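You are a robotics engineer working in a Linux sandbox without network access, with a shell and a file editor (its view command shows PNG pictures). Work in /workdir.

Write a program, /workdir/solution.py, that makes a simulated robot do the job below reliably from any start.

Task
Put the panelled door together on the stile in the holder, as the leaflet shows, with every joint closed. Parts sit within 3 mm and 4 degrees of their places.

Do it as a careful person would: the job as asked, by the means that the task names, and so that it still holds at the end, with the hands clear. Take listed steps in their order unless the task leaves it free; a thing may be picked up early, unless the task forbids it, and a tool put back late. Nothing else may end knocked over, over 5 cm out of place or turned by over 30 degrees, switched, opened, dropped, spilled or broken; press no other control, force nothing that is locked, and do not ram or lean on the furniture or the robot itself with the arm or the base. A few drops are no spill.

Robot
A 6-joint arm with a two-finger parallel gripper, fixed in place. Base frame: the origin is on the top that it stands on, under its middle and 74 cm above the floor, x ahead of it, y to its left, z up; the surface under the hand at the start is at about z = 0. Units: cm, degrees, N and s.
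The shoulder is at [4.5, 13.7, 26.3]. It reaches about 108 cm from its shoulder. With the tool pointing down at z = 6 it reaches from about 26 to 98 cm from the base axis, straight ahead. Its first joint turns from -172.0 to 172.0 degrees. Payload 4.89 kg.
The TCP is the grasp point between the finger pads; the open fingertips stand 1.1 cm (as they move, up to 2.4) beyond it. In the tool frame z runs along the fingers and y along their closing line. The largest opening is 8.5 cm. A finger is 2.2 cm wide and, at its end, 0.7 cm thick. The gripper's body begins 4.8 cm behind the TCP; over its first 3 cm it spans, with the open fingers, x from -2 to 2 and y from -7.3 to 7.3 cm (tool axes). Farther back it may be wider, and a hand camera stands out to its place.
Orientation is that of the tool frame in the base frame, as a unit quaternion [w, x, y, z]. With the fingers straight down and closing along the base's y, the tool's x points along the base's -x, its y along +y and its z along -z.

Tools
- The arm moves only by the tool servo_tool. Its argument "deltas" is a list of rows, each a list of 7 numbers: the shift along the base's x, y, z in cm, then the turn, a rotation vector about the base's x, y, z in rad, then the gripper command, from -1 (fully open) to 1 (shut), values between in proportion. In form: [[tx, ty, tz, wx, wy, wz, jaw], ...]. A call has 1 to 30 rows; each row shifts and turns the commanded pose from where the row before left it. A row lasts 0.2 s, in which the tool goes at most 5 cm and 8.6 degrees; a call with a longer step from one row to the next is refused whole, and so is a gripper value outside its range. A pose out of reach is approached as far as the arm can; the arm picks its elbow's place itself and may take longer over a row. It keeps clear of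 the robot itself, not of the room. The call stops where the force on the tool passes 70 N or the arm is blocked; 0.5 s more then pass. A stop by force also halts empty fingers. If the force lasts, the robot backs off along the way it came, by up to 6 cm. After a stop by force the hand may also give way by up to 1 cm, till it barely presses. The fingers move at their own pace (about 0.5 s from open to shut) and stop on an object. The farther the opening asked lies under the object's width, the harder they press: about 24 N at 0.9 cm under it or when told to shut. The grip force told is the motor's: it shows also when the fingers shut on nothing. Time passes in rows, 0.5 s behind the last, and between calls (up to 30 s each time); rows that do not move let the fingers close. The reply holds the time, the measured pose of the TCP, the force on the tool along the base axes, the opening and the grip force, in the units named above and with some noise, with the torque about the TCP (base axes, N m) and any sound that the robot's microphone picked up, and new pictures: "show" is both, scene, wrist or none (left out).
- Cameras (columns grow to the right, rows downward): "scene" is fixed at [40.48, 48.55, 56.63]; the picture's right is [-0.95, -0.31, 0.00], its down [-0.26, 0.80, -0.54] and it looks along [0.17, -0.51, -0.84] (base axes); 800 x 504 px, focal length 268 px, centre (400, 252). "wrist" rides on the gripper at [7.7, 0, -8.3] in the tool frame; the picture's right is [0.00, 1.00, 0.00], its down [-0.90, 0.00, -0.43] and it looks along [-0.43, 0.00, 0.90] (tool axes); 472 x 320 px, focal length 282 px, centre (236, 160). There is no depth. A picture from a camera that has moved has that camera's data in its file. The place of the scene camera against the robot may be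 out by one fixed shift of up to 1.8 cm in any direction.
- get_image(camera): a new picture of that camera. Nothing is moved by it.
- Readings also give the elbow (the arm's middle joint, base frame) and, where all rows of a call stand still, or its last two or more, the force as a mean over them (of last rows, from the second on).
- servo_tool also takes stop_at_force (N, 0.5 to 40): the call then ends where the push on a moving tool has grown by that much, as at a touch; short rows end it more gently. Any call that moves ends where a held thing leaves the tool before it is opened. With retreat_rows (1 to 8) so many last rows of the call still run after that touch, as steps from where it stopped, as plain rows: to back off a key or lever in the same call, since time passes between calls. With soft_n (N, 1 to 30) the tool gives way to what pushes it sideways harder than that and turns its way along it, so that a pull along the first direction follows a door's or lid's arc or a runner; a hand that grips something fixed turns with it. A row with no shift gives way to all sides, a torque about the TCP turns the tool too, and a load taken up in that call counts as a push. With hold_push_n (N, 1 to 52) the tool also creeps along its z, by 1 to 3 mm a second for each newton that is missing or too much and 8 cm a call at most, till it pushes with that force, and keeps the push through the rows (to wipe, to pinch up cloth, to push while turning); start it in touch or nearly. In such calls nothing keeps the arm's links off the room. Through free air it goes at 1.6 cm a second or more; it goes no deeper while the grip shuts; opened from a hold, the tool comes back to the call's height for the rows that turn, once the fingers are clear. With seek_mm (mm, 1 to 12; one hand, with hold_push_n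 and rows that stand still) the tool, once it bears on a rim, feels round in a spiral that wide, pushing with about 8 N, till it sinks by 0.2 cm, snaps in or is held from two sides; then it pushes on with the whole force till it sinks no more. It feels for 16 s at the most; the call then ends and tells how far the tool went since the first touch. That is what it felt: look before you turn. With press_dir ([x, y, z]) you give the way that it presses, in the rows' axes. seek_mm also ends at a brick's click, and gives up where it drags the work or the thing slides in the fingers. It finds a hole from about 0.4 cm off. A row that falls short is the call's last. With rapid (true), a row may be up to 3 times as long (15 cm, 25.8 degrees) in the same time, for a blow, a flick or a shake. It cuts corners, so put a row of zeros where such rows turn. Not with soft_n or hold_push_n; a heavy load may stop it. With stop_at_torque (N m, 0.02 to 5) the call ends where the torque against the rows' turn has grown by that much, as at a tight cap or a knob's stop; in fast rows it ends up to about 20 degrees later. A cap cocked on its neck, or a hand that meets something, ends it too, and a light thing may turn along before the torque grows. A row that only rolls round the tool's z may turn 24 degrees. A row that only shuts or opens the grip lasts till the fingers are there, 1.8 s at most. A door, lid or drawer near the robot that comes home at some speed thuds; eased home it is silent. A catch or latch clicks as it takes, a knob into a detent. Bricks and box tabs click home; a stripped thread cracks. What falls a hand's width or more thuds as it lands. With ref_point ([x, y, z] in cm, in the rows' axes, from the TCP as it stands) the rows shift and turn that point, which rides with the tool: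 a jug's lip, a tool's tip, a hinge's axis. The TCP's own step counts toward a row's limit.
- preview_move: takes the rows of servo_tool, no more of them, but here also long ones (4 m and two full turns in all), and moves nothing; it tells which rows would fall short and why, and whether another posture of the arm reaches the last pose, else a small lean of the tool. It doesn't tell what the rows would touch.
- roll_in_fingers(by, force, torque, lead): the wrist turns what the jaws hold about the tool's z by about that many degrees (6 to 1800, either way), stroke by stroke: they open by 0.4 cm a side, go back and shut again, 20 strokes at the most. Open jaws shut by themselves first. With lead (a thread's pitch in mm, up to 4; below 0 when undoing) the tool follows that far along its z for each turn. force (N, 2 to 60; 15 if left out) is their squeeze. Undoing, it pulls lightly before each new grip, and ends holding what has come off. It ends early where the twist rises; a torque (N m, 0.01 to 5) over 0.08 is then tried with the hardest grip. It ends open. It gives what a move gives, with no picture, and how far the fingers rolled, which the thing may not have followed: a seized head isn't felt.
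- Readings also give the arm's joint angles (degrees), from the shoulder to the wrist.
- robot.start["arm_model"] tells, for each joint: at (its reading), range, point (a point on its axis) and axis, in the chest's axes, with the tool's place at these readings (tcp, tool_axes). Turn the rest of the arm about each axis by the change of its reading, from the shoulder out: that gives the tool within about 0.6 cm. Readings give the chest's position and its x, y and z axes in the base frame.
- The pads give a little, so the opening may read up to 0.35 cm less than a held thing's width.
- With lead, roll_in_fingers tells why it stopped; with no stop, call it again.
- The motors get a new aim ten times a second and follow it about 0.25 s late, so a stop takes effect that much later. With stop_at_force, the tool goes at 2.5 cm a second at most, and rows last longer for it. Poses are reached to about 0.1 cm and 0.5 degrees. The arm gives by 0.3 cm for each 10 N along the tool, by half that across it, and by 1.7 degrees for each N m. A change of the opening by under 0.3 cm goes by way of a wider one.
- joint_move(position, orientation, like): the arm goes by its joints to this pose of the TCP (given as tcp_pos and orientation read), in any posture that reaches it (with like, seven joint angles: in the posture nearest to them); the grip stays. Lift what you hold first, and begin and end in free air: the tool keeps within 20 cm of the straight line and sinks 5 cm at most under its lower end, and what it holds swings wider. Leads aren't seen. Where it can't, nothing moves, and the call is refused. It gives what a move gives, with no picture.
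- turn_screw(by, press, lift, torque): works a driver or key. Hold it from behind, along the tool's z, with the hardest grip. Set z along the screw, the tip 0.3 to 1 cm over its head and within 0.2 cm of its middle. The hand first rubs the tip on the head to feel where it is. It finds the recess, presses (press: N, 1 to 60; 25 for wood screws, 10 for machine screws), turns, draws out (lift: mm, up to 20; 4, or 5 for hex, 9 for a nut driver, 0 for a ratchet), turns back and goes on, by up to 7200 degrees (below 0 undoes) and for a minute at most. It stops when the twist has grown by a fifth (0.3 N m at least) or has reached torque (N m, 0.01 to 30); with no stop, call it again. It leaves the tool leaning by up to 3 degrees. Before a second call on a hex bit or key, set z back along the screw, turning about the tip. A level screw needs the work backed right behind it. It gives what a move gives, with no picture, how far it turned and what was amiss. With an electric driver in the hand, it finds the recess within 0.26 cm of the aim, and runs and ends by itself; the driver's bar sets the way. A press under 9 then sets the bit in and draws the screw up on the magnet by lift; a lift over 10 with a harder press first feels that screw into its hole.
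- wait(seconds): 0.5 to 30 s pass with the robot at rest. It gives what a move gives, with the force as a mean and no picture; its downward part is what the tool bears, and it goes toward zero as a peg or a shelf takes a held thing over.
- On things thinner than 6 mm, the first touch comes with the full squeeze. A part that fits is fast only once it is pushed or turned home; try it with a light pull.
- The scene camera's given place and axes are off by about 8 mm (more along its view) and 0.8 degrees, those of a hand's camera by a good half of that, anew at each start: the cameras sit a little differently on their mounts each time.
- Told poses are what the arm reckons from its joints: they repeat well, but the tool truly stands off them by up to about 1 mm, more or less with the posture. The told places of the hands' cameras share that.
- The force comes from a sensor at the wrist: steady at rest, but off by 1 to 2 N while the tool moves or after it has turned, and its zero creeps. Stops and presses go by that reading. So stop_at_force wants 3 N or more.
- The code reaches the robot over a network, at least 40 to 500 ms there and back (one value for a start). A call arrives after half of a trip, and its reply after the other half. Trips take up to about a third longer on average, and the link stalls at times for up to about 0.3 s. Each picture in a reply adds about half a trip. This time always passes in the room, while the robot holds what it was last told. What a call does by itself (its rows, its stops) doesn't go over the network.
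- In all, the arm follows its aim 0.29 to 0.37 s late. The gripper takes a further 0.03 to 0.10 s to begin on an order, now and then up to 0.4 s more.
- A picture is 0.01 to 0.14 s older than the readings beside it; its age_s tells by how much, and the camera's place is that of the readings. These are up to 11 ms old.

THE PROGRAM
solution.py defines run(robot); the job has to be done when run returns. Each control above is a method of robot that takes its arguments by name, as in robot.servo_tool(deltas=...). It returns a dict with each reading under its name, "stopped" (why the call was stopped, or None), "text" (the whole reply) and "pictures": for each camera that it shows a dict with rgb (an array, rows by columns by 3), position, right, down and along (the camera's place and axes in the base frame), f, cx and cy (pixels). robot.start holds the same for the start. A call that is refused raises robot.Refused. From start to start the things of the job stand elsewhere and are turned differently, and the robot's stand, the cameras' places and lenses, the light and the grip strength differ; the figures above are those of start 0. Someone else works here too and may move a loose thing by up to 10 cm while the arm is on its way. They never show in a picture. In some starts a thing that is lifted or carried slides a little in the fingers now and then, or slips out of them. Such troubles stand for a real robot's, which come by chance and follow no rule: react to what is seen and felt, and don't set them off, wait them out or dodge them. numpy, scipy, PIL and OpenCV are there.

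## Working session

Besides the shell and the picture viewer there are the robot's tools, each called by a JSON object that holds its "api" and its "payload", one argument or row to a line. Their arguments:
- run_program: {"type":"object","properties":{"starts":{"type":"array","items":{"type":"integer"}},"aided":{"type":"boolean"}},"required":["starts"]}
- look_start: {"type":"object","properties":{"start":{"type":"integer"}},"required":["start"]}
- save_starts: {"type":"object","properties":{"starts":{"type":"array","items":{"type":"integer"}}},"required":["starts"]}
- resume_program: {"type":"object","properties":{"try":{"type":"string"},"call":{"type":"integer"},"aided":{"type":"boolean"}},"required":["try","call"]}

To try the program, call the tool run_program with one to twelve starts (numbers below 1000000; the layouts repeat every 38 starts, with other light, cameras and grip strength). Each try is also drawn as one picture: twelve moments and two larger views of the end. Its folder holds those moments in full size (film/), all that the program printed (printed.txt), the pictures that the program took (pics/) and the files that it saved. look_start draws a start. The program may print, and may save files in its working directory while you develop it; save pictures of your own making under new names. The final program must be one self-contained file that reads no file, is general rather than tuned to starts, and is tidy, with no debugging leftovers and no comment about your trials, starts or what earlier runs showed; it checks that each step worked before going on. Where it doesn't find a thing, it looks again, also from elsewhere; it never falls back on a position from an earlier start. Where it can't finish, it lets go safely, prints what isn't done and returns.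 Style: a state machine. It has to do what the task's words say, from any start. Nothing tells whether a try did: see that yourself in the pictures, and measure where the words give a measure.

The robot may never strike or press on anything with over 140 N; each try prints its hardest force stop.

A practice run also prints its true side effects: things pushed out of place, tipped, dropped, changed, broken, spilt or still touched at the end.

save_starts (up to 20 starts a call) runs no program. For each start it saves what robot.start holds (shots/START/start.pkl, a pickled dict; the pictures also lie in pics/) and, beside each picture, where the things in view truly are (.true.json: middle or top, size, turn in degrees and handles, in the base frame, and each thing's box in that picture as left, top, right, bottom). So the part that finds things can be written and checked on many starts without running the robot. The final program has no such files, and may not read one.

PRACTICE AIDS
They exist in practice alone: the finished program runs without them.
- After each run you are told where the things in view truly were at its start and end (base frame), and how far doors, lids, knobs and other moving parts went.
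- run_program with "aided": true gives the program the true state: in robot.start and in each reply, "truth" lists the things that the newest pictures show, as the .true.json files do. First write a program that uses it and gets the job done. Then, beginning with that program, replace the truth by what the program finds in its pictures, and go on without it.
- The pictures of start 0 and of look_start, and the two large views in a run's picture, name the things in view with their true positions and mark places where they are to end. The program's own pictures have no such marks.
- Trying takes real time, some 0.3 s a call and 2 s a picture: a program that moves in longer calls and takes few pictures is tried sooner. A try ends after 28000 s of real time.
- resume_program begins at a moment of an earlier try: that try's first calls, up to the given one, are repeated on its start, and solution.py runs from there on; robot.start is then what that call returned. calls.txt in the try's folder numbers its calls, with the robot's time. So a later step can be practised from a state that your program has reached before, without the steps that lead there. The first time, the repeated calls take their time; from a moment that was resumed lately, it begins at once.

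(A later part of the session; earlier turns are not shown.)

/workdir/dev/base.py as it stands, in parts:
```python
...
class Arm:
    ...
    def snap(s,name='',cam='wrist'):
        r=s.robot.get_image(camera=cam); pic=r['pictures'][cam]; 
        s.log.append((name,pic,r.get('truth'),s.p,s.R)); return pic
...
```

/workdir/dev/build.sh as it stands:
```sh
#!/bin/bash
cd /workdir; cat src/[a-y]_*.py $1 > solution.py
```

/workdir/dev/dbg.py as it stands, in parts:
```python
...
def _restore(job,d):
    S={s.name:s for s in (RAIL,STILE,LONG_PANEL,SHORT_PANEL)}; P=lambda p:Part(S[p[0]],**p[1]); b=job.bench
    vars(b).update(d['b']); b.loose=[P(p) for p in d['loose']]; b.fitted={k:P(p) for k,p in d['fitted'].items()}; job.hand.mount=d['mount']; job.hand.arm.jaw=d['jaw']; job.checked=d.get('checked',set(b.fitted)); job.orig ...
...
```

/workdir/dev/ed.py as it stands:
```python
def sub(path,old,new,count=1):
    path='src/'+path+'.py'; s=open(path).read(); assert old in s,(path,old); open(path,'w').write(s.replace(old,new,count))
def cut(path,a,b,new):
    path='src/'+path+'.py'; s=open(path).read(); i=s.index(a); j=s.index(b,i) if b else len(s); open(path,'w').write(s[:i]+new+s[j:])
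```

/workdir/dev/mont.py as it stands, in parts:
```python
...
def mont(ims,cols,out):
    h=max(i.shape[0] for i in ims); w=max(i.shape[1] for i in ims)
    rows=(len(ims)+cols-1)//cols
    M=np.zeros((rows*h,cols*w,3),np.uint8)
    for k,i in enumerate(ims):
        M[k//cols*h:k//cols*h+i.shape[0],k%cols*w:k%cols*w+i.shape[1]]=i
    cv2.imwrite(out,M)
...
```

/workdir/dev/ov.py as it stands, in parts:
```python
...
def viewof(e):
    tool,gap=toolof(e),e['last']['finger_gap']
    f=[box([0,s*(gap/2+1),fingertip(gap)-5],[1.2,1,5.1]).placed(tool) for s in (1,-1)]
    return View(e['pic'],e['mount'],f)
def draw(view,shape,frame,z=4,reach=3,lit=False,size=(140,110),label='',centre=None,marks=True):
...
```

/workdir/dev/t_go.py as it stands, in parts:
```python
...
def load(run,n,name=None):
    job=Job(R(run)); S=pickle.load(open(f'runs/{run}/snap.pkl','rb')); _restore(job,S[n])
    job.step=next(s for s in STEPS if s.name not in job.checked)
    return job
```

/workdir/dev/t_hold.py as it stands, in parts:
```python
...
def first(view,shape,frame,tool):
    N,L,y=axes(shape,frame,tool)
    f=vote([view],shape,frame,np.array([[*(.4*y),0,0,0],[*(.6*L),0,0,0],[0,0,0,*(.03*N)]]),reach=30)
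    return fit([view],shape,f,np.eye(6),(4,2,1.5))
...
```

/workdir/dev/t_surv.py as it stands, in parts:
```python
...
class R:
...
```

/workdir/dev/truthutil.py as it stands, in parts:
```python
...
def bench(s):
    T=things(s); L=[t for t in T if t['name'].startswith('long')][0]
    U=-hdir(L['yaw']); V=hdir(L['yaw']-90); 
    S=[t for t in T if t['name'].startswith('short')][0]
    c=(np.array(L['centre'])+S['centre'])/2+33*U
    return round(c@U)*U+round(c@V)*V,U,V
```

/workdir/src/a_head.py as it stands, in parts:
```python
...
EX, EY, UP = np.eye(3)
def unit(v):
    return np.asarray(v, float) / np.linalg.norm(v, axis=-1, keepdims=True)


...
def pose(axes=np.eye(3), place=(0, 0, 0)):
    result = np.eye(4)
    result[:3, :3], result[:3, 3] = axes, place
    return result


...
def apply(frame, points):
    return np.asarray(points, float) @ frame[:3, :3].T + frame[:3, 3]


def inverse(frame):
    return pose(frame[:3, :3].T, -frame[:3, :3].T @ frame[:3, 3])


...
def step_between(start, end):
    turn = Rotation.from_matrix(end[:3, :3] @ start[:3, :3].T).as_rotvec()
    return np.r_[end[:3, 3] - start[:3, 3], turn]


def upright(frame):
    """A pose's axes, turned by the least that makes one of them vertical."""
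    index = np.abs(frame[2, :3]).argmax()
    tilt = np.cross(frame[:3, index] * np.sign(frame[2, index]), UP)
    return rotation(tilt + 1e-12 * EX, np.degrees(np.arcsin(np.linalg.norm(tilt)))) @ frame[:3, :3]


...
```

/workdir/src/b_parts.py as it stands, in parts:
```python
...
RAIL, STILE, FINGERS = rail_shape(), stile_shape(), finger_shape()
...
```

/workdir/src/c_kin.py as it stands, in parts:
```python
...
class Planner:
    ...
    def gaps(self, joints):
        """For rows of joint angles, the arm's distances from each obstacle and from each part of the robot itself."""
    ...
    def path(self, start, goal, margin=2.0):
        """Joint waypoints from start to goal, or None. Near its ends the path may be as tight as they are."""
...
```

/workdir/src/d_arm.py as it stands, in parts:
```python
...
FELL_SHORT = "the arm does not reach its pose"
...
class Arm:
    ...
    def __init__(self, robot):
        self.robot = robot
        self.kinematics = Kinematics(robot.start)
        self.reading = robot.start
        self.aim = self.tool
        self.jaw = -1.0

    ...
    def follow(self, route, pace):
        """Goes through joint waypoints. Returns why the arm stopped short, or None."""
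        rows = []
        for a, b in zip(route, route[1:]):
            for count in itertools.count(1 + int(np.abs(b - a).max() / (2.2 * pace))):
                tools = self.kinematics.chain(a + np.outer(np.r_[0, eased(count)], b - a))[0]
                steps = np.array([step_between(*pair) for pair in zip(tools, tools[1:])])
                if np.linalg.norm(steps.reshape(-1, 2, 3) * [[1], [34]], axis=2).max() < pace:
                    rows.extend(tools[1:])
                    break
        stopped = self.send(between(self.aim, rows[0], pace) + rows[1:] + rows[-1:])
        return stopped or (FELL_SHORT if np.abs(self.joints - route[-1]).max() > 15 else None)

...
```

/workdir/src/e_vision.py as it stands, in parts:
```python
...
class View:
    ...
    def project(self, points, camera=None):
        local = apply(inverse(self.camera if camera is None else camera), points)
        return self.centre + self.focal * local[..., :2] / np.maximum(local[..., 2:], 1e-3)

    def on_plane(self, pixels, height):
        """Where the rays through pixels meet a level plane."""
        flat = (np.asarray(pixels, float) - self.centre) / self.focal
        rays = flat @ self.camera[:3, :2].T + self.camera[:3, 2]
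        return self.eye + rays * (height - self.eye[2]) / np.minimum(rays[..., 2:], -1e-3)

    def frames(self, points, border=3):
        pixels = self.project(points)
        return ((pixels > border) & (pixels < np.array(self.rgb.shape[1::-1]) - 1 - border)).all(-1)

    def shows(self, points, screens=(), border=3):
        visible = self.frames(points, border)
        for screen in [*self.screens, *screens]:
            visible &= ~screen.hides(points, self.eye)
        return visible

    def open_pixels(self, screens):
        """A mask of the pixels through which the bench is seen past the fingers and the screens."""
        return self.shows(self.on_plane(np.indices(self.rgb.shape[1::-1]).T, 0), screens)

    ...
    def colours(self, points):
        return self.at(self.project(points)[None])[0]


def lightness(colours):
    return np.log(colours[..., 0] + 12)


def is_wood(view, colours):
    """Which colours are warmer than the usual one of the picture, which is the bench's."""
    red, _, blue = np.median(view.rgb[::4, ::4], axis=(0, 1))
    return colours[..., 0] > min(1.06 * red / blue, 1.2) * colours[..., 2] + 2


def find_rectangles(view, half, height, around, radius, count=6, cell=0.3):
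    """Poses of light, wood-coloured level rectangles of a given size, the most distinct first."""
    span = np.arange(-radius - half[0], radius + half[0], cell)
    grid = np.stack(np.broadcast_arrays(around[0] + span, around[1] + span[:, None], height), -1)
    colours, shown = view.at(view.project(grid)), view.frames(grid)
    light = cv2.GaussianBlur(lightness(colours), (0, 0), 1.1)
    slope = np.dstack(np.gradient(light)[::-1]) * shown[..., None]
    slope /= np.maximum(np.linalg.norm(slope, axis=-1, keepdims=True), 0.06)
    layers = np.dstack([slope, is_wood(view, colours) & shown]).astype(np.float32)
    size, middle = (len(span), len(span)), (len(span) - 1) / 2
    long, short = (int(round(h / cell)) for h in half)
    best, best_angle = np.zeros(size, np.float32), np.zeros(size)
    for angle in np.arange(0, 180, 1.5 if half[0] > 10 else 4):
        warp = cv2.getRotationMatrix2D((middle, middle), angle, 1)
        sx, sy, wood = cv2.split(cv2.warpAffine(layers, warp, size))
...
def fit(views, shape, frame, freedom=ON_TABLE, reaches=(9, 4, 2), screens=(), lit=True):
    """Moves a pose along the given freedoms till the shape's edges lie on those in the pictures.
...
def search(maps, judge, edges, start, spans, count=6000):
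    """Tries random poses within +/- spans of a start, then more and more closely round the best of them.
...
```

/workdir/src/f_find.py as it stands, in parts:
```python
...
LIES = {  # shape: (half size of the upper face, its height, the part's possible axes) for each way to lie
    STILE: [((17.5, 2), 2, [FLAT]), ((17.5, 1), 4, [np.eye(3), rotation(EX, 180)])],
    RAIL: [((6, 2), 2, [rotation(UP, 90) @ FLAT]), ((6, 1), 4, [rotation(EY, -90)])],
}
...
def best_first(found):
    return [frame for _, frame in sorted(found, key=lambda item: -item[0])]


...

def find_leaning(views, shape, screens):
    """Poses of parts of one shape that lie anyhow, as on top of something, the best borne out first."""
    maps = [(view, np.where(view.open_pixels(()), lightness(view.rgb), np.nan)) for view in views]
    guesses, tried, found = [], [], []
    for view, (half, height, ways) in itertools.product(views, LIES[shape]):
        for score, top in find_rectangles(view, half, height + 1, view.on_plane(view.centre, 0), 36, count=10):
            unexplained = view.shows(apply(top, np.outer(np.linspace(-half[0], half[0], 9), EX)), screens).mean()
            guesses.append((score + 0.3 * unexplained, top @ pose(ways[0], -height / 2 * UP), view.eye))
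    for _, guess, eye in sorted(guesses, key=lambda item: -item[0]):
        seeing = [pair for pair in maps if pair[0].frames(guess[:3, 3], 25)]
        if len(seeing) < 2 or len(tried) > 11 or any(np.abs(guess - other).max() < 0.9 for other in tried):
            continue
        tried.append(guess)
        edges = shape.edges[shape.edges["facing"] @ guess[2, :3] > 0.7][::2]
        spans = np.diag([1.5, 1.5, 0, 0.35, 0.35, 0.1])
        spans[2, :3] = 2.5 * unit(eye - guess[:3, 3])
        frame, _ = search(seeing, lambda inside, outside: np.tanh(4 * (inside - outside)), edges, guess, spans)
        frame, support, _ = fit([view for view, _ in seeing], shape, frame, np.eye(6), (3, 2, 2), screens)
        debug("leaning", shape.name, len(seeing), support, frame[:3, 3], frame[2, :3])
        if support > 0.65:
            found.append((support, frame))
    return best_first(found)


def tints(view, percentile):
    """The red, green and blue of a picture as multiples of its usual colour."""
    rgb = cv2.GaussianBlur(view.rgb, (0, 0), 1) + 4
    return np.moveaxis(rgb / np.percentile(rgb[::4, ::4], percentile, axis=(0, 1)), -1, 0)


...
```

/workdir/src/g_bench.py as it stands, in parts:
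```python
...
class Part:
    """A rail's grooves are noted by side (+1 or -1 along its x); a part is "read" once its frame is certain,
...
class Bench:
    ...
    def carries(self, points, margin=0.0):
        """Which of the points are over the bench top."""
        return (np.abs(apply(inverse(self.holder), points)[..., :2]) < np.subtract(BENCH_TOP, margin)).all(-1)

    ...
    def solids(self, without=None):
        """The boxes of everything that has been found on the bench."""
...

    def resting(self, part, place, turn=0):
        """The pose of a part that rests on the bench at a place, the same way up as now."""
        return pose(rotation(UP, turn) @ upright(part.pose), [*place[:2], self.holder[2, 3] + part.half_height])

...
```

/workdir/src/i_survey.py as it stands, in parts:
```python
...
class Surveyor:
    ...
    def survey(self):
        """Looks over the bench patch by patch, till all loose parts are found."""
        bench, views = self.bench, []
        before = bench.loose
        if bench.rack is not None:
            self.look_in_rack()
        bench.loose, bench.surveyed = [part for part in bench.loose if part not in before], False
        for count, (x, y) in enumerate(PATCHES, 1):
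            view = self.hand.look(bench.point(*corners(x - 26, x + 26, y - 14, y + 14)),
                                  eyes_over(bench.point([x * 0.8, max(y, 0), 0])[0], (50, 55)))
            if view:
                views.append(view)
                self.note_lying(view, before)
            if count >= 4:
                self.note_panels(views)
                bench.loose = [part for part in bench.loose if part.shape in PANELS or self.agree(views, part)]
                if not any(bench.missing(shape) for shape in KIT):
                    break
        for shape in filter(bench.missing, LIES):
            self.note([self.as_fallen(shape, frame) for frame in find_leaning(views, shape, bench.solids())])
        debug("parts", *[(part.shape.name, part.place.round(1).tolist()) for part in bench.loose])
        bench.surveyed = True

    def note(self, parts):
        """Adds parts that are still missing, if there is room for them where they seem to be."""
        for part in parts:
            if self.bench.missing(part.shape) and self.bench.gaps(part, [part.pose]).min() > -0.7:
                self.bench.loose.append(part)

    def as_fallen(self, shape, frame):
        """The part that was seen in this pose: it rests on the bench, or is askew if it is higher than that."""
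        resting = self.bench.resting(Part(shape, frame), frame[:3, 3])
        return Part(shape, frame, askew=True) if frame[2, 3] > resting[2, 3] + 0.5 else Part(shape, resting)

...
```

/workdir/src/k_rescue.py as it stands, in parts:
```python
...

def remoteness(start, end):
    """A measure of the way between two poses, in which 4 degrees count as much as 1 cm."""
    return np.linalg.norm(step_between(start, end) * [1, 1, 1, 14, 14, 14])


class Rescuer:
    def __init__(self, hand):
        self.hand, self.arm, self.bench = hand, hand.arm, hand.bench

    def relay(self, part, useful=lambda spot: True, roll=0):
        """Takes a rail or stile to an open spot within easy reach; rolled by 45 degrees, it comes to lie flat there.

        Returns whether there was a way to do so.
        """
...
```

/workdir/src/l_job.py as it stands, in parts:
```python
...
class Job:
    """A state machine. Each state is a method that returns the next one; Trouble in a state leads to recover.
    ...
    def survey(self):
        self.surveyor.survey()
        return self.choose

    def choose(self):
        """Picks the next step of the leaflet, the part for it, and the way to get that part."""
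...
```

```bash
cd /workdir && cat > dev/t_askew.py <<'E'
import sys; A=sys.argv[1:]; sys.argv=['x']
exec(open('dev/t_surv.py').read().split("if __name__")[0])
import os,re
def collect():
    cases=[]; seen=set()
    for d in sorted(glob.glob('runs/0[345]*_start*')):
        r=os.path.basename(d)
        if not os.path.exists(d+'/debug.txt') or r<'033': continue
        txt=open(d+'/debug.txt').read()
        if 'leaning' not in txt: continue
        L=load(r); S=pickle.load(open(d+'/snap.pkl','rb'))
        for a,b in re.findall(r'\[(\d+)\] == survey[^=]*\[(\d+)\] parts',txt):
            a,b=int(a),int(b); P=[e for e in L if a<e['n']<=b and e['cam']=='wrist' and e['pic']['position'][2]>48]
            T={tuple(t['centre']):t for e in P for t in e['truth'] or [] if 'rail' in t['name'] or 'stile' in t['name']}
            for t in T.values():
                z0,z1=t['foot_top_z']; key=(r,t['name'],tuple(np.round(np.array(t['centre'])/2)))
                plain=z0<0.2 and min(abs(z1-2),abs(z1-4))<0.3; fitted=abs(t['centre'][2]-11.2)<.6 or (abs(z0-1.2)<0.2 and abs(z1-5.2)<.2)
                if not plain and not fitted and key not in seen and b in S and len(P)>8 and z0>-1:
                    seen.add(key); cases.append(dict(run=r,n=b,t=t,P=P,snap=S[b]))
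    pickle.dump(cases,open('/tmp/askew.pkl','wb'))
if A==['collect']: collect(); A=[]
debug=lambda *a:None
for i,c in enumerate(pickle.load(open('/tmp/askew.pkl','rb'))):
    if A and (i%2!=int(A[1]) if A[0]=='half' else str(i) not in A): continue
    job=Job(R(c['run'])); _restore(job,c['snap']); b=job.bench; t=c['t']; shape=RAIL if 'rail' in t['name'] else STILE
    b.loose=[p for p in b.loose if not (p.shape is shape and np.linalg.norm(p.place-t['centre'])<3)]
    t0=time.time(); F=find_leaning([viewof(e) for e in c['P']],shape,b.solids())
    F=[f for f in F if b.gaps(Part(shape,f),[f]).min()>-0.7]
    print(i,c['run'],c['n'],shape.name,apply(inverse(b.holder),t['centre']).round(0),t['tilt'],t['foot_top_z'],'->',[round(float(np.linalg.norm(f[:3,3]-t['centre'])),1) for f in F],'%.0fs'%(time.time()-t0),flush=True)
E
sed -i "s/^if A==\['collect'\]: collect(); A=\[\]/if A==['collect']: collect(); sys.exit()/" dev/t_askew.py; python3 dev/t_askew.py collect; export OMP_NUM_THREADS=1; python3 dev/t_askew.py half 0 > /tmp/a0 & python3 dev/t_askew.py half 1 > /tmp/a1; wait; sort -n /tmp/a0 /tmp/a1
```

```text
0 040_start20 170 rail [16. 14.  3.] 90 [2.0, 4.0] -> [] 8s
1 040_start20 241 rail [17. 14.  5.] 90 [4.0, 6.0] -> [] 10s
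2 043_start18 75 stile [ 8. 11.  3.] 86 [0.8, 5.6] -> [0.2] 23s
3 043_start18 194 stile [-2. 19. 18.] 90 [0.0, 35.0] -> [] 21s
4 043_start18 253 stile [17.  7.  3.] 84 [0.0, 6.8] -> [0.2, 0.2] 18s
5 043_start22 77 stile [-6. -7.  5.] 8 [0.0, 9.0] -> [] 19s
6 043_start22 120 stile [-7. -9.  4.] 8 [0.0, 8.6] -> [0.1] 18s
7 043_start23 106 rail [26. -5.  2.] 80 [-0.4, 4.9] -> [0.2] 8s
8 043_start24 75 stile [-2. -5.  5.] 10 [0.0, 9.6] -> [] 20s
9 043_start24 160 stile [-4.  0.  8.] 13 [2.9, 13.9] -> [] 19s
10 043_start24 192 stile [-4.  1.  8.] 13 [2.9, 13.5] -> [] 18s
11 043_start24 230 stile [-5.  4.  8.] 13 [2.8, 12.7] -> [] 20s
12 043_start25 76 stile [ 0. -2.  4.] 90 [3.0, 5.0] -> [0.1] 15s
13 043_start25 184 stile [-5. -3.  4.] 90 [3.0, 5.0] -> [0.1] 18s
14 043_start36 104 rail [28. -4.  3.] 90 [2.0, 4.0] -> [0.3, 1.0] 6s
```

```bash
cd /workdir && cat > /tmp/t1.py <<'E'
import sys; sys.argv=['x']
exec(open('dev/t_surv.py').read().split("if __name__")[0])
C=pickle.load(open('/tmp/askew.pkl','rb')); ims=[]
for i in (5,8,9,0):
    c=C[i]; job=Job(R(c['run'])); _restore(job,c['snap']); b=job.bench; t=c['t']; shape=RAIL if 'rail' in t['name'] else STILE
    views=[viewof(e) for e in c['P']]; G=[]
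    for view, (half, height, ways) in itertools.product(views, LIES[shape]):
      for dh in (1,3):
        for score, top in find_rectangles(view, half, height + dh, view.on_plane(view.centre, 0), 36, count=10):
            line=apply(top, np.outer(np.linspace(-half[0], half[0], 9), EX))
            un = view.shows(view.on_plane(view.project(line),0), b.solids()).mean()
            yaw=np.degrees(np.arctan2(top[1,0],top[0,0]))
            G.append((round(score+0.3*un,2),round(score,2),round(un,1),half[1],dh,round(float(np.linalg.norm(top[:2,3]-t['centre'][:2])),1),round((yaw-t['yaw']+90)%180-90)))
    G.sort(reverse=True); print(i,len(G),[(k,*map(float,g)) for k,g in enumerate(G) if g[5]<3.5 and (abs(g[6])<12 or shape is RAIL)][:5]); print('   top',[tuple(map(float,g)) for g in G[:4]])
    v=sorted(views,key=lambda v:np.linalg.norm(v.project(np.array(t['centre']))-[236,130]))
    ims+= [draw(x,RAIL,pose(place=t['centre']),z=1.2,size=(280,220),marks=False) for x in v[:2]]
mont(ims,4,'view/a.png')
E
python3 /tmp/t1.py
```

```text
5 309 [(141, 0.54, 0.34, 0.7, 1.0, 1.0, 0.6, -4.0), (173, 0.49, 0.29, 0.7, 1.0, 3.0, 2.0, -1.0), (197, 0.46, 0.26, 0.7, 2.0, 3.0, 0.4, -4.0)]
   top [(1.0, 0.94, 0.2, 2.0, 1.0, 21.0, -78.0), (1.0, 0.93, 0.2, 2.0, 1.0, 21.3, -78.0), (0.83, 0.53, 1.0, 1.0, 3.0, 72.9, 2.0), (0.83, 0.53, 1.0, 1.0, 1.0, 47.2, -88.0)]
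8 314 []
   top [(1.03, 0.96, 0.2, 2.0, 1.0, 17.5, -54.0), (1.02, 0.96, 0.2, 2.0, 1.0, 17.4, -56.0), (1.02, 0.95, 0.2, 2.0, 1.0, 17.3, -54.0), (1.01, 0.95, 0.2, 2.0, 1.0, 17.3, -56.0)]
9 274 [(40, 0.65, 0.61, 0.1, 2.0, 3.0, 2.2, -3.0), (86, 0.6, 0.57, 0.1, 1.0, 1.0, 2.0, -3.0), (119, 0.55, 0.55, 0.0, 2.0, 1.0, 1.9, -3.0), (127, 0.54, 0.51, 0.1, 1.0, 3.0, 3.4, -3.0), (133, 0.53, 0.5, 0.1, 1.0, 3.0, 1.4, -3.0)]
   top [(0.83, 0.53, 1.0, 1.0, 1.0, 56.9, 87.0), (0.82, 0.52, 1.0, 1.0, 1.0, 41.0, -3.0), (0.81, 0.51, 1.0, 1.0, 3.0, 67.7, 87.0), (0.81, 0.51, 1.0, 1.0, 1.0, 69.0, 87.0)]
0 440 [(3, 0.99, 0.69, 1.0, 2.0, 1.0, 0.4, 88.0), (5, 0.95, 0.65, 1.0, 2.0, 1.0, 0.4, 88.0), (7, 0.91, 0.65, 0.9, 2.0, 3.0, 0.3, 88.0), (8, 0.88, 0.58, 1.0, 2.0, 3.0, 0.4, 88.0), (9, 0.87, 0.64, 0.8, 1.0, 3.0, 2.8, -76.0)]
   top [(1.06, 0.79, 0.9, 1.0, 1.0, 48.8, 76.0), (1.02, 0.75, 0.9, 2.0, 1.0, 49.4, 80.0), (1.0, 0.73, 0.9, 1.0, 3.0, 48.4, 76.0), (0.99, 0.69, 1.0, 2.0, 1.0, 0.4, 88.0)]
```

View /workdir/view/a.png

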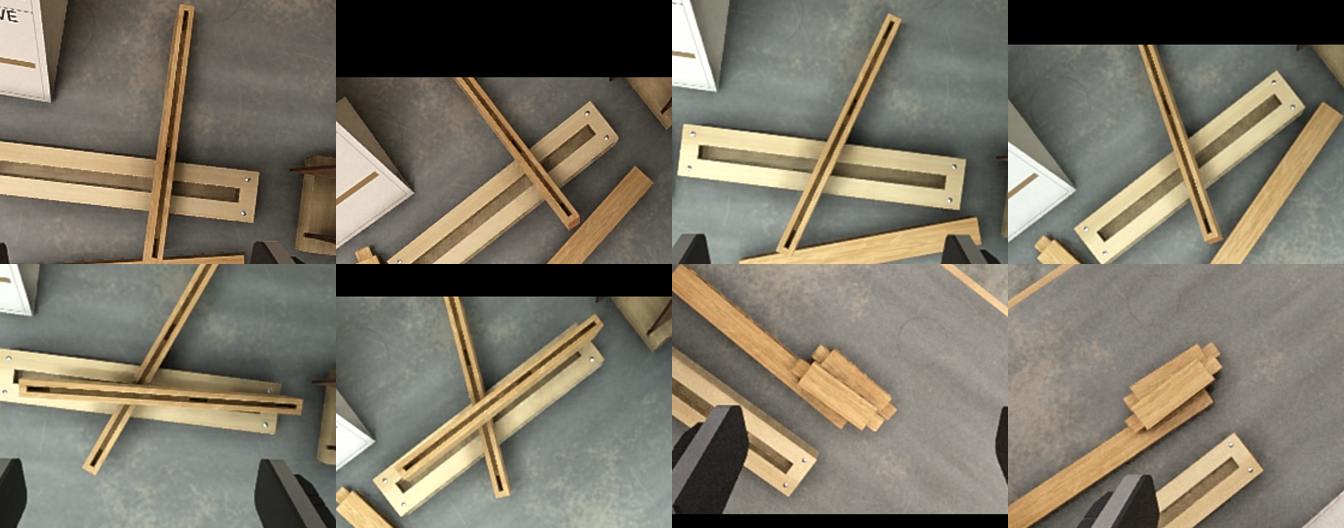

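```bash
cd /workdir && python3 - <<'E'
exec(open('dev/ed.py').read())
sub('e_vision','''def is_wood(view, colours):
    """Which colours are warmer than the usual one of the picture, which is the bench's."""
    red, _, blue = np.median(view.rgb[::4, ::4], axis=(0, 1))
    return colours[..., 0] > min(1.06 * red / blue, 1.2) * colours[..., 2] + 2
''','''def warmth(colours):
    return np.log((colours[..., 0] + 4) / (colours[..., 2] + 4))


def is_wood(view, colours):
    """Which colours are warmer than the usual one of the picture, which is the bench's."""
    return warmth(colours) > min(np.median(warmth(view.rgb[::4, ::4])) + 0.07, 0.19)
''')
sub('e_vision','''def find_rectangles(view, half, height, around, radius, count=6, cell=0.3):
    """Poses of light, wood-coloured level rectangles of a given size, the most distinct first."""''','''def find_rectangles(view, half, height, around, radius, count=6, cell=0.3, tone=lightness):
    """Poses of wood-coloured level rectangles of a given size that stand out by their tone, the most distinct first."""''')
sub('e_vision','''    light = cv2.GaussianBlur(lightness(colours), (0, 0), 1.1)
    slope = np.dstack(np.gradient(light)[::-1]) * shown[..., None]''','''    slope = np.dstack(np.gradient(cv2.GaussianBlur(tone(colours), (0, 0), 1.1))[::-1]) * shown[..., None]''')
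cut('f_find','def find_leaning','def tints','''def guess_leaning(views, shape, screens):
    """Rough poses of raised parts, each with the eye that saw it; those that the screens do not explain come first."""
    guesses = []
    for view, (half, height, ways), tone in itertools.product(views, LIES[shape], (lightness, warmth)):
        for score, top in find_rectangles(view, half, height + 2, view.on_plane(view.centre, 0), 36, 10, tone=tone):
            spine = view.project(apply(top, np.outer(np.linspace(-half[0], half[0], 9), EX)))
            unexplained = view.shows(view.on_plane(spine, 0), screens).mean()
            guesses += [(score + 0.4 * unexplained, (top @ pose(axes, -height / 2 * UP), view.eye)) for axes in ways]
    return best_first(guesses)


def find_leaning(views, shape, screens, room):
    """Poses of parts of one shape that lie anyhow, as on top of something, the best borne out first.

    room tells how far the part would be from all known things in a pose.
    """
    maps = [(view, np.where(view.open_pixels(()), lightness(view.rgb), np.nan)) for view in views]
    tried, found = [], []
    for guess, eye in guess_leaning(views, shape, screens):
        seeing = [pair for pair in maps if pair[0].frames(guess[:3, 3], 25)]
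        if len(seeing) < 2 or len(tried) > 23 or room(guess) < -1.3 or any(remoteness(guess, other) < 2 for other in tried):
            continue
        tried.append(guess)
        edges = shape.edges[shape.edges["facing"] @ guess[2, :3] > 0.7][::2]
        spans = np.diag([1.5, 1.5, 0, 0.35, 0.35, 0.1])
        spans[2, :3] = 2.5 * unit(eye - guess[:3, 3])
        frame, _ = search(seeing, lambda inside, outside: np.tanh(4 * (inside - outside)), edges, guess, spans)
        frame, support, _ = fit([view for view, _ in seeing], shape, frame, np.eye(6), (3, 2, 2), screens)
        debug("leaning", shape.name, len(seeing), support, frame[:3, 3], frame[2, :3], room(frame))
        if support > 0.65:
            found.append((support, frame))
    return best_first(found)


''')
sub('f_find','''    return [frame for _, frame in sorted(found''','''    return [thing for _, thing in sorted(found''')
cut('k_rescue','def remoteness','class Rescuer','')
sub('a_head','def upright(frame):','''def remoteness(start, end):
    """A measure of the way between two poses, in which 4 degrees count as much as 1 cm."""
    return np.linalg.norm(step_between(start, end) * [1, 1, 1, 14, 14, 14])


def upright(frame):''')
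sub('g_bench','''    def resting(self''','''    def room(self, part):
        return self.gaps(part, [part.pose]).min()

    def resting(self''')
sub('i_survey','self.bench.gaps(part, [part.pose]).min() > -0.7','self.bench.room(part) > -0.7')
sub('i_survey','''            self.note([self.as_fallen(shape, frame) for frame in find_leaning(views, shape, bench.solids())])''','''            frames = find_leaning(views, shape, bench.solids(), lambda frame: bench.room(Part(shape, frame)))
            self.note([self.as_fallen(shape, frame) for frame in frames])''')
sub('d_arm','''        return stopped or (FELL_SHORT if np.abs(self.joints''','''        self.aim = self.tool
        return stopped or (FELL_SHORT if np.abs(self.joints''')
E
sed -i 's/shape,b.solids())$/shape,b.solids(),lambda f:b.room(Part(shape,f)))/; s/^debug=lambda \*a:None/D=[]; debug=lambda *a:D.append(a)/; s/,flush=True)/,[(k,round(d[3],2)) for k,d in enumerate(D) if np.linalg.norm(d[4]-t["centre"])<1.5][:4],flush=True); D.clear()/' dev/t_askew.py
export OMP_NUM_THREADS=1; python3 dev/t_askew.py half 0 > /tmp/a0 & python3 dev/t_askew.py half 1 > /tmp/a1; wait; sort -n /tmp/a0 /tmp/a1
```

```text
0 040_start20 170 rail [16. 14.  3.] 90 [2.0, 4.0] -> [] 17s [(3, 0.51), (22, 0.31)]
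1 040_start20 241 rail [17. 14.  5.] 90 [4.0, 6.0] -> [] 16s [(1, 0.53), (5, 0.41), (17, 0.44)]
2 043_start18 75 stile [ 8. 11.  3.] 86 [0.8, 5.6] -> [0.2, 72.0, 78.2] 36s [(0, 0.99), (16, 0.38), (17, 0.75)]
3 043_start18 194 stile [-2. 19. 18.] 90 [0.0, 35.0] -> [74.1, 59.8] 34s []
4 043_start18 253 stile [17.  7.  3.] 84 [0.0, 6.8] -> [0.2] 38s [(0, 0.99), (1, 0.38), (2, 0.75), (3, 0.38)]
5 043_start22 77 stile [-6. -7.  5.] 8 [0.0, 9.0] -> [0.1, 55.7] 36s [(7, 0.91)]
6 043_start22 120 stile [-7. -9.  4.] 8 [0.0, 8.6] -> [0.1, 0.1, 25.6, 55.6, 45.0] 34s [(0, 0.93), (1, 0.91), (3, 0.34)]
7 043_start23 106 rail [26. -5.  2.] 80 [-0.4, 4.9] -> [0.2, 0.2, 0.2, 1.5, 80.5, 1.5, 64.9, 68.9] 14s [(0, 0.89), (1, 0.75), (3, 0.75), (4, 0.51)]
8 043_start24 75 stile [-2. -5.  5.] 10 [0.0, 9.6] -> [0.2, 0.2, 48.9] 36s [(1, 0.97), (2, 0.93)]
9 043_start24 160 stile [-4.  0.  8.] 13 [2.9, 13.9] -> [63.9, 55.1] 34s []
10 043_start24 192 stile [-4.  1.  8.] 13 [2.9, 13.5] -> [52.4, 53.7, 64.2] 36s []
11 043_start24 230 stile [-5.  4.  8.] 13 [2.8, 12.7] -> [54.5, 52.9] 36s [(16, 0.98), (17, 0.96)]
12 043_start25 76 stile [ 0. -2.  4.] 90 [3.0, 5.0] -> [64.1, 66.5] 36s []
13 043_start25 184 stile [-5. -3.  4.] 90 [3.0, 5.0] -> [0.1, 51.1, 49.2, 58.3, 60.8] 38s [(0, 0.95)]
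14 043_start36 104 rail [28. -4.  3.] 90 [2.0, 4.0] -> [2.5, 2.5, 2.5, 0.3, 84.3, 1.0, 1.0] 16s [(0, 0.88), (1, 0.68), (3, 0.68), (13, 0.4)]
```

```bash
cd /workdir && python3 - <<'E'
exec(open('dev/ed.py').read())
cut('f_find','def guess_leaning','def tints','''def guess_leaning(views, shape, bench):
    """Rough poses of raised parts, each with the eye that saw it; those where the bench should be bare come first."""
    guesses = []
    for view, (half, height, ways), tone in itertools.product(views, LIES[shape], (lightness, warmth)):
        for score, top in find_rectangles(view, half, height + 2, view.on_plane(view.centre, 0), 36, 10, tone=tone):
            behind = view.on_plane(view.project(apply(top, np.outer(np.linspace(-half[0], half[0], 9), EX))), 0)
            bare = view.shows(behind, bench.solids()).mean()
            if bench.carries(behind, 3).mean() > 0.5:
                guesses += [(score + 0.3 * bare, (top @ pose(axes, -height / 2 * UP), view.eye)) for axes in ways]
    return [(guess, eye) for guess, eye in best_first(guesses) if bench.room(Part(shape, guess)) > -1.3]


def find_leaning(views, shape, bench):
    """Poses of parts of one shape that lie anyhow, as on top of something, the best borne out first."""
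    maps = [(view, np.where(view.open_pixels(()), lightness(view.rgb), np.nan)) for view in views]
    tried, found = [], []
    for guess, eye in guess_leaning(views, shape, bench):
        seeing = [pair for pair in maps if pair[0].frames(guess[:3, 3], 25)]
        if len(seeing) < 2 or len(tried) > 29 or any(remoteness(guess, other) < 2 for other in tried):
            continue
        tried.append(guess)
        edges = shape.edges[shape.edges["facing"] @ guess[2, :3] > 0.7][::2]
        spans = np.diag([1.5, 1.5, 0, 0.35, 0.35, 0.1])
        spans[2, :3] = 2.5 * unit(eye - guess[:3, 3])
        frame, _ = search(seeing, lambda inside, outside: np.tanh(4 * (inside - outside)), edges, guess, spans)
        frame, support, sides = fit([view for view, _ in seeing], shape, frame, np.eye(6), (3, 2, 2), bench.solids())
        debug("leaning", shape.name, len(seeing), support, frame[:3, 3], frame[2, :3], sides)
        if support > 0.7 and sides >= 4:
            found.append((support + 0.02 * sides, frame))
    return best_first(found)


''')
sub('i_survey','''            frames = find_leaning(views, shape, bench.solids(), lambda frame: bench.room(Part(shape, frame)))
            self.note([self.as_fallen(shape, frame) for frame in frames])''','''            self.note([self.as_fallen(shape, frame) for frame in find_leaning(views, shape, bench)])''')
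E
sed -i 's/shape,b.solids(),lambda f:b.room(Part(shape,f)))$/shape,b)/; s/\[:4\],flush=True/[:3],"other",[(round(d[3],2),d[6]) for d in D if np.linalg.norm(d[4]-t["centre"])>=1.5 and d[3]>0.6],flush=True/' dev/t_askew.py
export OMP_NUM_THREADS=1; python3 dev/t_askew.py half 0 > /tmp/a0 & python3 dev/t_askew.py half 1 > /tmp/a1; wait; sort -n /tmp/a0 /tmp/a1 | sed -E 's/ 04[03]_start.*->//'
```

```text
0 [] 17s [(3, 0.48), (20, 0.31)] other []
1 [] 20s [(1, 0.53), (5, 0.41), (17, 0.44)] other []
2 [0.2, 0.2] 49s [(0, 0.99), (2, 0.38), (3, 0.75)] other [(0.79, 4), (0.74, 4), (0.75, 5)]
3 [] 46s [] other [(1.0, 4), (0.62, 4), (0.75, 4)]
4 [0.2, 0.2, 0.2] 47s [(0, 0.99), (1, 0.38), (2, 0.75)] other [(0.66, 4)]
5 [0.1, 0.1, 0.2] 38s [(1, 0.91), (15, 0.91), (16, 0.8)] other [(0.99, 4), (0.61, 4), (0.62, 4)]
6 [0.1, 0.1, 0.1] 42s [(0, 0.93), (1, 0.91), (3, 0.34)] other [(1.0, 4), (0.64, 3), (0.61, 3), (0.66, 4)]
7 [0.2, 0.2, 0.2, 0.2, 1.5, 1.5] 21s [(0, 0.89), (1, 0.75), (4, 0.75)] other [(0.98, 10), (0.63, 4), (0.64, 4), (0.65, 4)]
8 [0.2, 0.2] 43s [(1, 0.97), (2, 0.93)] other [(1.0, 4)]
9 [] 40s [] other [(0.91, 8), (0.92, 4), (0.65, 8)]
10 [] 45s [] other [(0.62, 8), (0.62, 4)]
11 [] 46s [(2, 0.98), (3, 0.96)] other [(0.94, 8), (0.95, 4)]
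12 [0.1] 40s [(1, 0.98), (3, 0.76), (11, 0.57)] other [(1.0, 4), (1.0, 4)]
13 [0.1] 44s [(0, 0.95), (13, 0.46)] other [(1.0, 3), (0.62, 4), (0.69, 4), (0.74, 4), (0.6, 4), (0.61, 4)]
14 [2.5, 2.5, 2.5, 0.3] 18s [(0, 0.88), (1, 0.68), (3, 0.68)] other [(0.88, 10), (0.88, 10), (0.88, 10), (0.98, 9)]
```

```bash
cd /workdir && python3 - <<'E'
import re,glob
out=[]
for d in sorted(glob.glob('runs/0[34][0236]_start*')):
    try: txt=open(d+'/debug.txt').read(); tr={int(l.split()[0]):l for l in open(d+'/trace.txt') if l.strip()}
    except: continue
    for m in re.finditer(r'== join (\w+) panel\n([^=]*?)\[(\d+)\] seat (\d)',txt):
        f=re.findall(r'\[(\d+)\] felt in',m.group(2))
        if len(f)<2: continue
        n=int(f[-1]); z=lambda k:eval(re.search(r'p=(\[.*?\])',tr[k]).group(1))[2]
        out.append(f"{z(n+1)-z(n+2):.1f}/{m.group(4)}"+(f"({d[5:]})" if z(n+1)-z(n+2)<3.5 else ''))
print(*out)
E
```

```text
4.0/3 4.0/3 4.0/3 4.0/3 4.0/3 3.9/3 3.9/3 4.0/3 4.0/3 4.0/3 3.9/3 3.9/3 4.0/3 4.0/3 4.0/3 4.0/3 4.0/3 4.0/3 3.9/3 4.0/3 4.0/3 4.0/3 4.0/3 4.0/3 4.0/3 3.9/3 4.1/3 4.0/3 4.0/3 4.0/3 4.0/3 4.0/3 3.9/3 3.9/3 4.0/3 4.0/3 4.0/3 4.0/3 4.0/3 4.1/3 4.0/3 4.0/3 4.1/3 4.1/3 4.0/3 4.0/3 4.0/3 4.0/3 3.9/4 3.9/3 4.0/3 4.1/3 4.0/3 4.0/3 3.9/3 4.0/3 4.0/3 4.0/3 4.0/3 4.0/3 3.9/3 4.0/3 3.9/3
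```

```bash
cd /workdir && cat > dev/t_rz.py <<'E'
import sys; sys.argv=['x']
exec(open('dev/t_surv.py').read().split("if __name__")[0])
import re,os
out=[]
for d in sorted(glob.glob('runs/04[036]_start*')):
    r=os.path.basename(d); txt=open(d+'/debug.txt').read(); L=load(r); S=pickle.load(open(d+'/snap.pkl','rb'))
    for a,b,name in re.findall(r'\[(\d+)\] == choose[^=]*\[(\d+)\] == take (\w+) panel',txt):
        P=[e for e in L if int(a)<e['n']<=int(b)]; job=Job(R(r)); _restore(job,S[int(b)]); V=[viewof(e) for e in P]
        p=[p for p in job.bench.loose if name in p.shape.name][0]; t=[t for t in P[-1]['truth'] if name+' wal' in t['name']][0]
        f,sup,sides=fit(V,p.shape,p.pose,np.eye(6)[[0,1,2,5]],(5,3,1.5),lit=False)
        s0=fit(V,p.shape,p.pose,reaches=(1.5,),lit=False)[1]
        out.append(f"{f[2,3]-t['centre'][2]:.1f}/{s0:.2f}/{sup:.2f}".replace('/0.','/')+(f"<{r}:{b} z{t['centre'][2]} t{t['tilt']}>" if t['tilt'] or abs(t['centre'][2]-8.6)>.1 else ''))
print(*out)
E
python3 dev/t_rz.py
```

```text
-0.3/97/94 -0.3/95/94 -0.2/96/91 -0.1/95/95 -0.2/97/90 -0.2/90/91 -0.2/97/92 -0.1/95/95 -0.0/95/96 0.0/90/91 -0.3/93/95 -0.3/93/92 -0.2/98/96 -0.2/98/96 -0.2/93/93 -0.2/95/95 -0.1/95/96 -0.1/93/93 -0.1/95/95 -0.1/95/95 -0.2/93/89 -0.2/93/93 -0.1/89/87 -0.0/69/70<043_start18:631 z8.6 t4> 0.0/94/95 -0.1/89/89 -0.1/93/93 -0.2/97/96 -0.2/96/95 -0.0/83/81<043_start25:568 z8.6 t2> -1.3/68/65<043_start25:616 z9.6 t0> -0.1/96/96 -0.2/1.00/99 -0.0/80/79<043_start25:1139 z8.5 t5> -0.1/98/98 -0.1/97/96 -0.0/97/96 -0.1/95/95 -0.3/92/90 -0.2/97/94 -0.1/68/69<046_start27:350 z8.5 t6> -0.4/97/97 -0.3/98/98 -0.2/99/98 -0.1/97/97 -0.3/98/99 -0.3/99/99 -0.1/97/95 -0.2/98/97 -0.1/94/93 -0.0/94/93 0.2/82/57 -0.1/91/91 -0.2/94/94 -0.1/92/89 -0.3/90/84 -0.2/93/93
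```

```bash
cd /workdir && wc -l src/* && cat dev/final.sh dev/b.sh && ls runs | tail -15
```

```text
   144 src/a_head.py
    88 src/b_parts.py
   186 src/c_kin.py
   121 src/d_arm.py
   203 src/e_vision.py
   170 src/f_find.py
   129 src/g_bench.py
   227 src/h_hand.py
   252 src/i_survey.py
   233 src/j_join.py
   144 src/k_rescue.py
   248 src/l_job.py
  2145 total
#!/bin/bash
# the clean build
cd /workdir; cat src/[a-y]_*.py | grep -vE '^\s*debug(_join|_gauge|_state)?\(' | python3 -c "import sys; print(sys.stdin.read().rstrip())" > solution.py
python3 -c "import solution"; grep -n debug solution.py; wc -l solution.py
#!/bin/bash
/workdir/dev/build.sh "dev/rec.py dev/dbg.py ${1:-dev/x_run.py}"; cd /workdir; python3 -c "import solution"
043_start25
043_start26
043_start36
044_start0
045_start0
046_start27
046_start28
046_start29
046_start30
046_start31
046_start32
046_start33
046_start34
046_start35
046_start37
```

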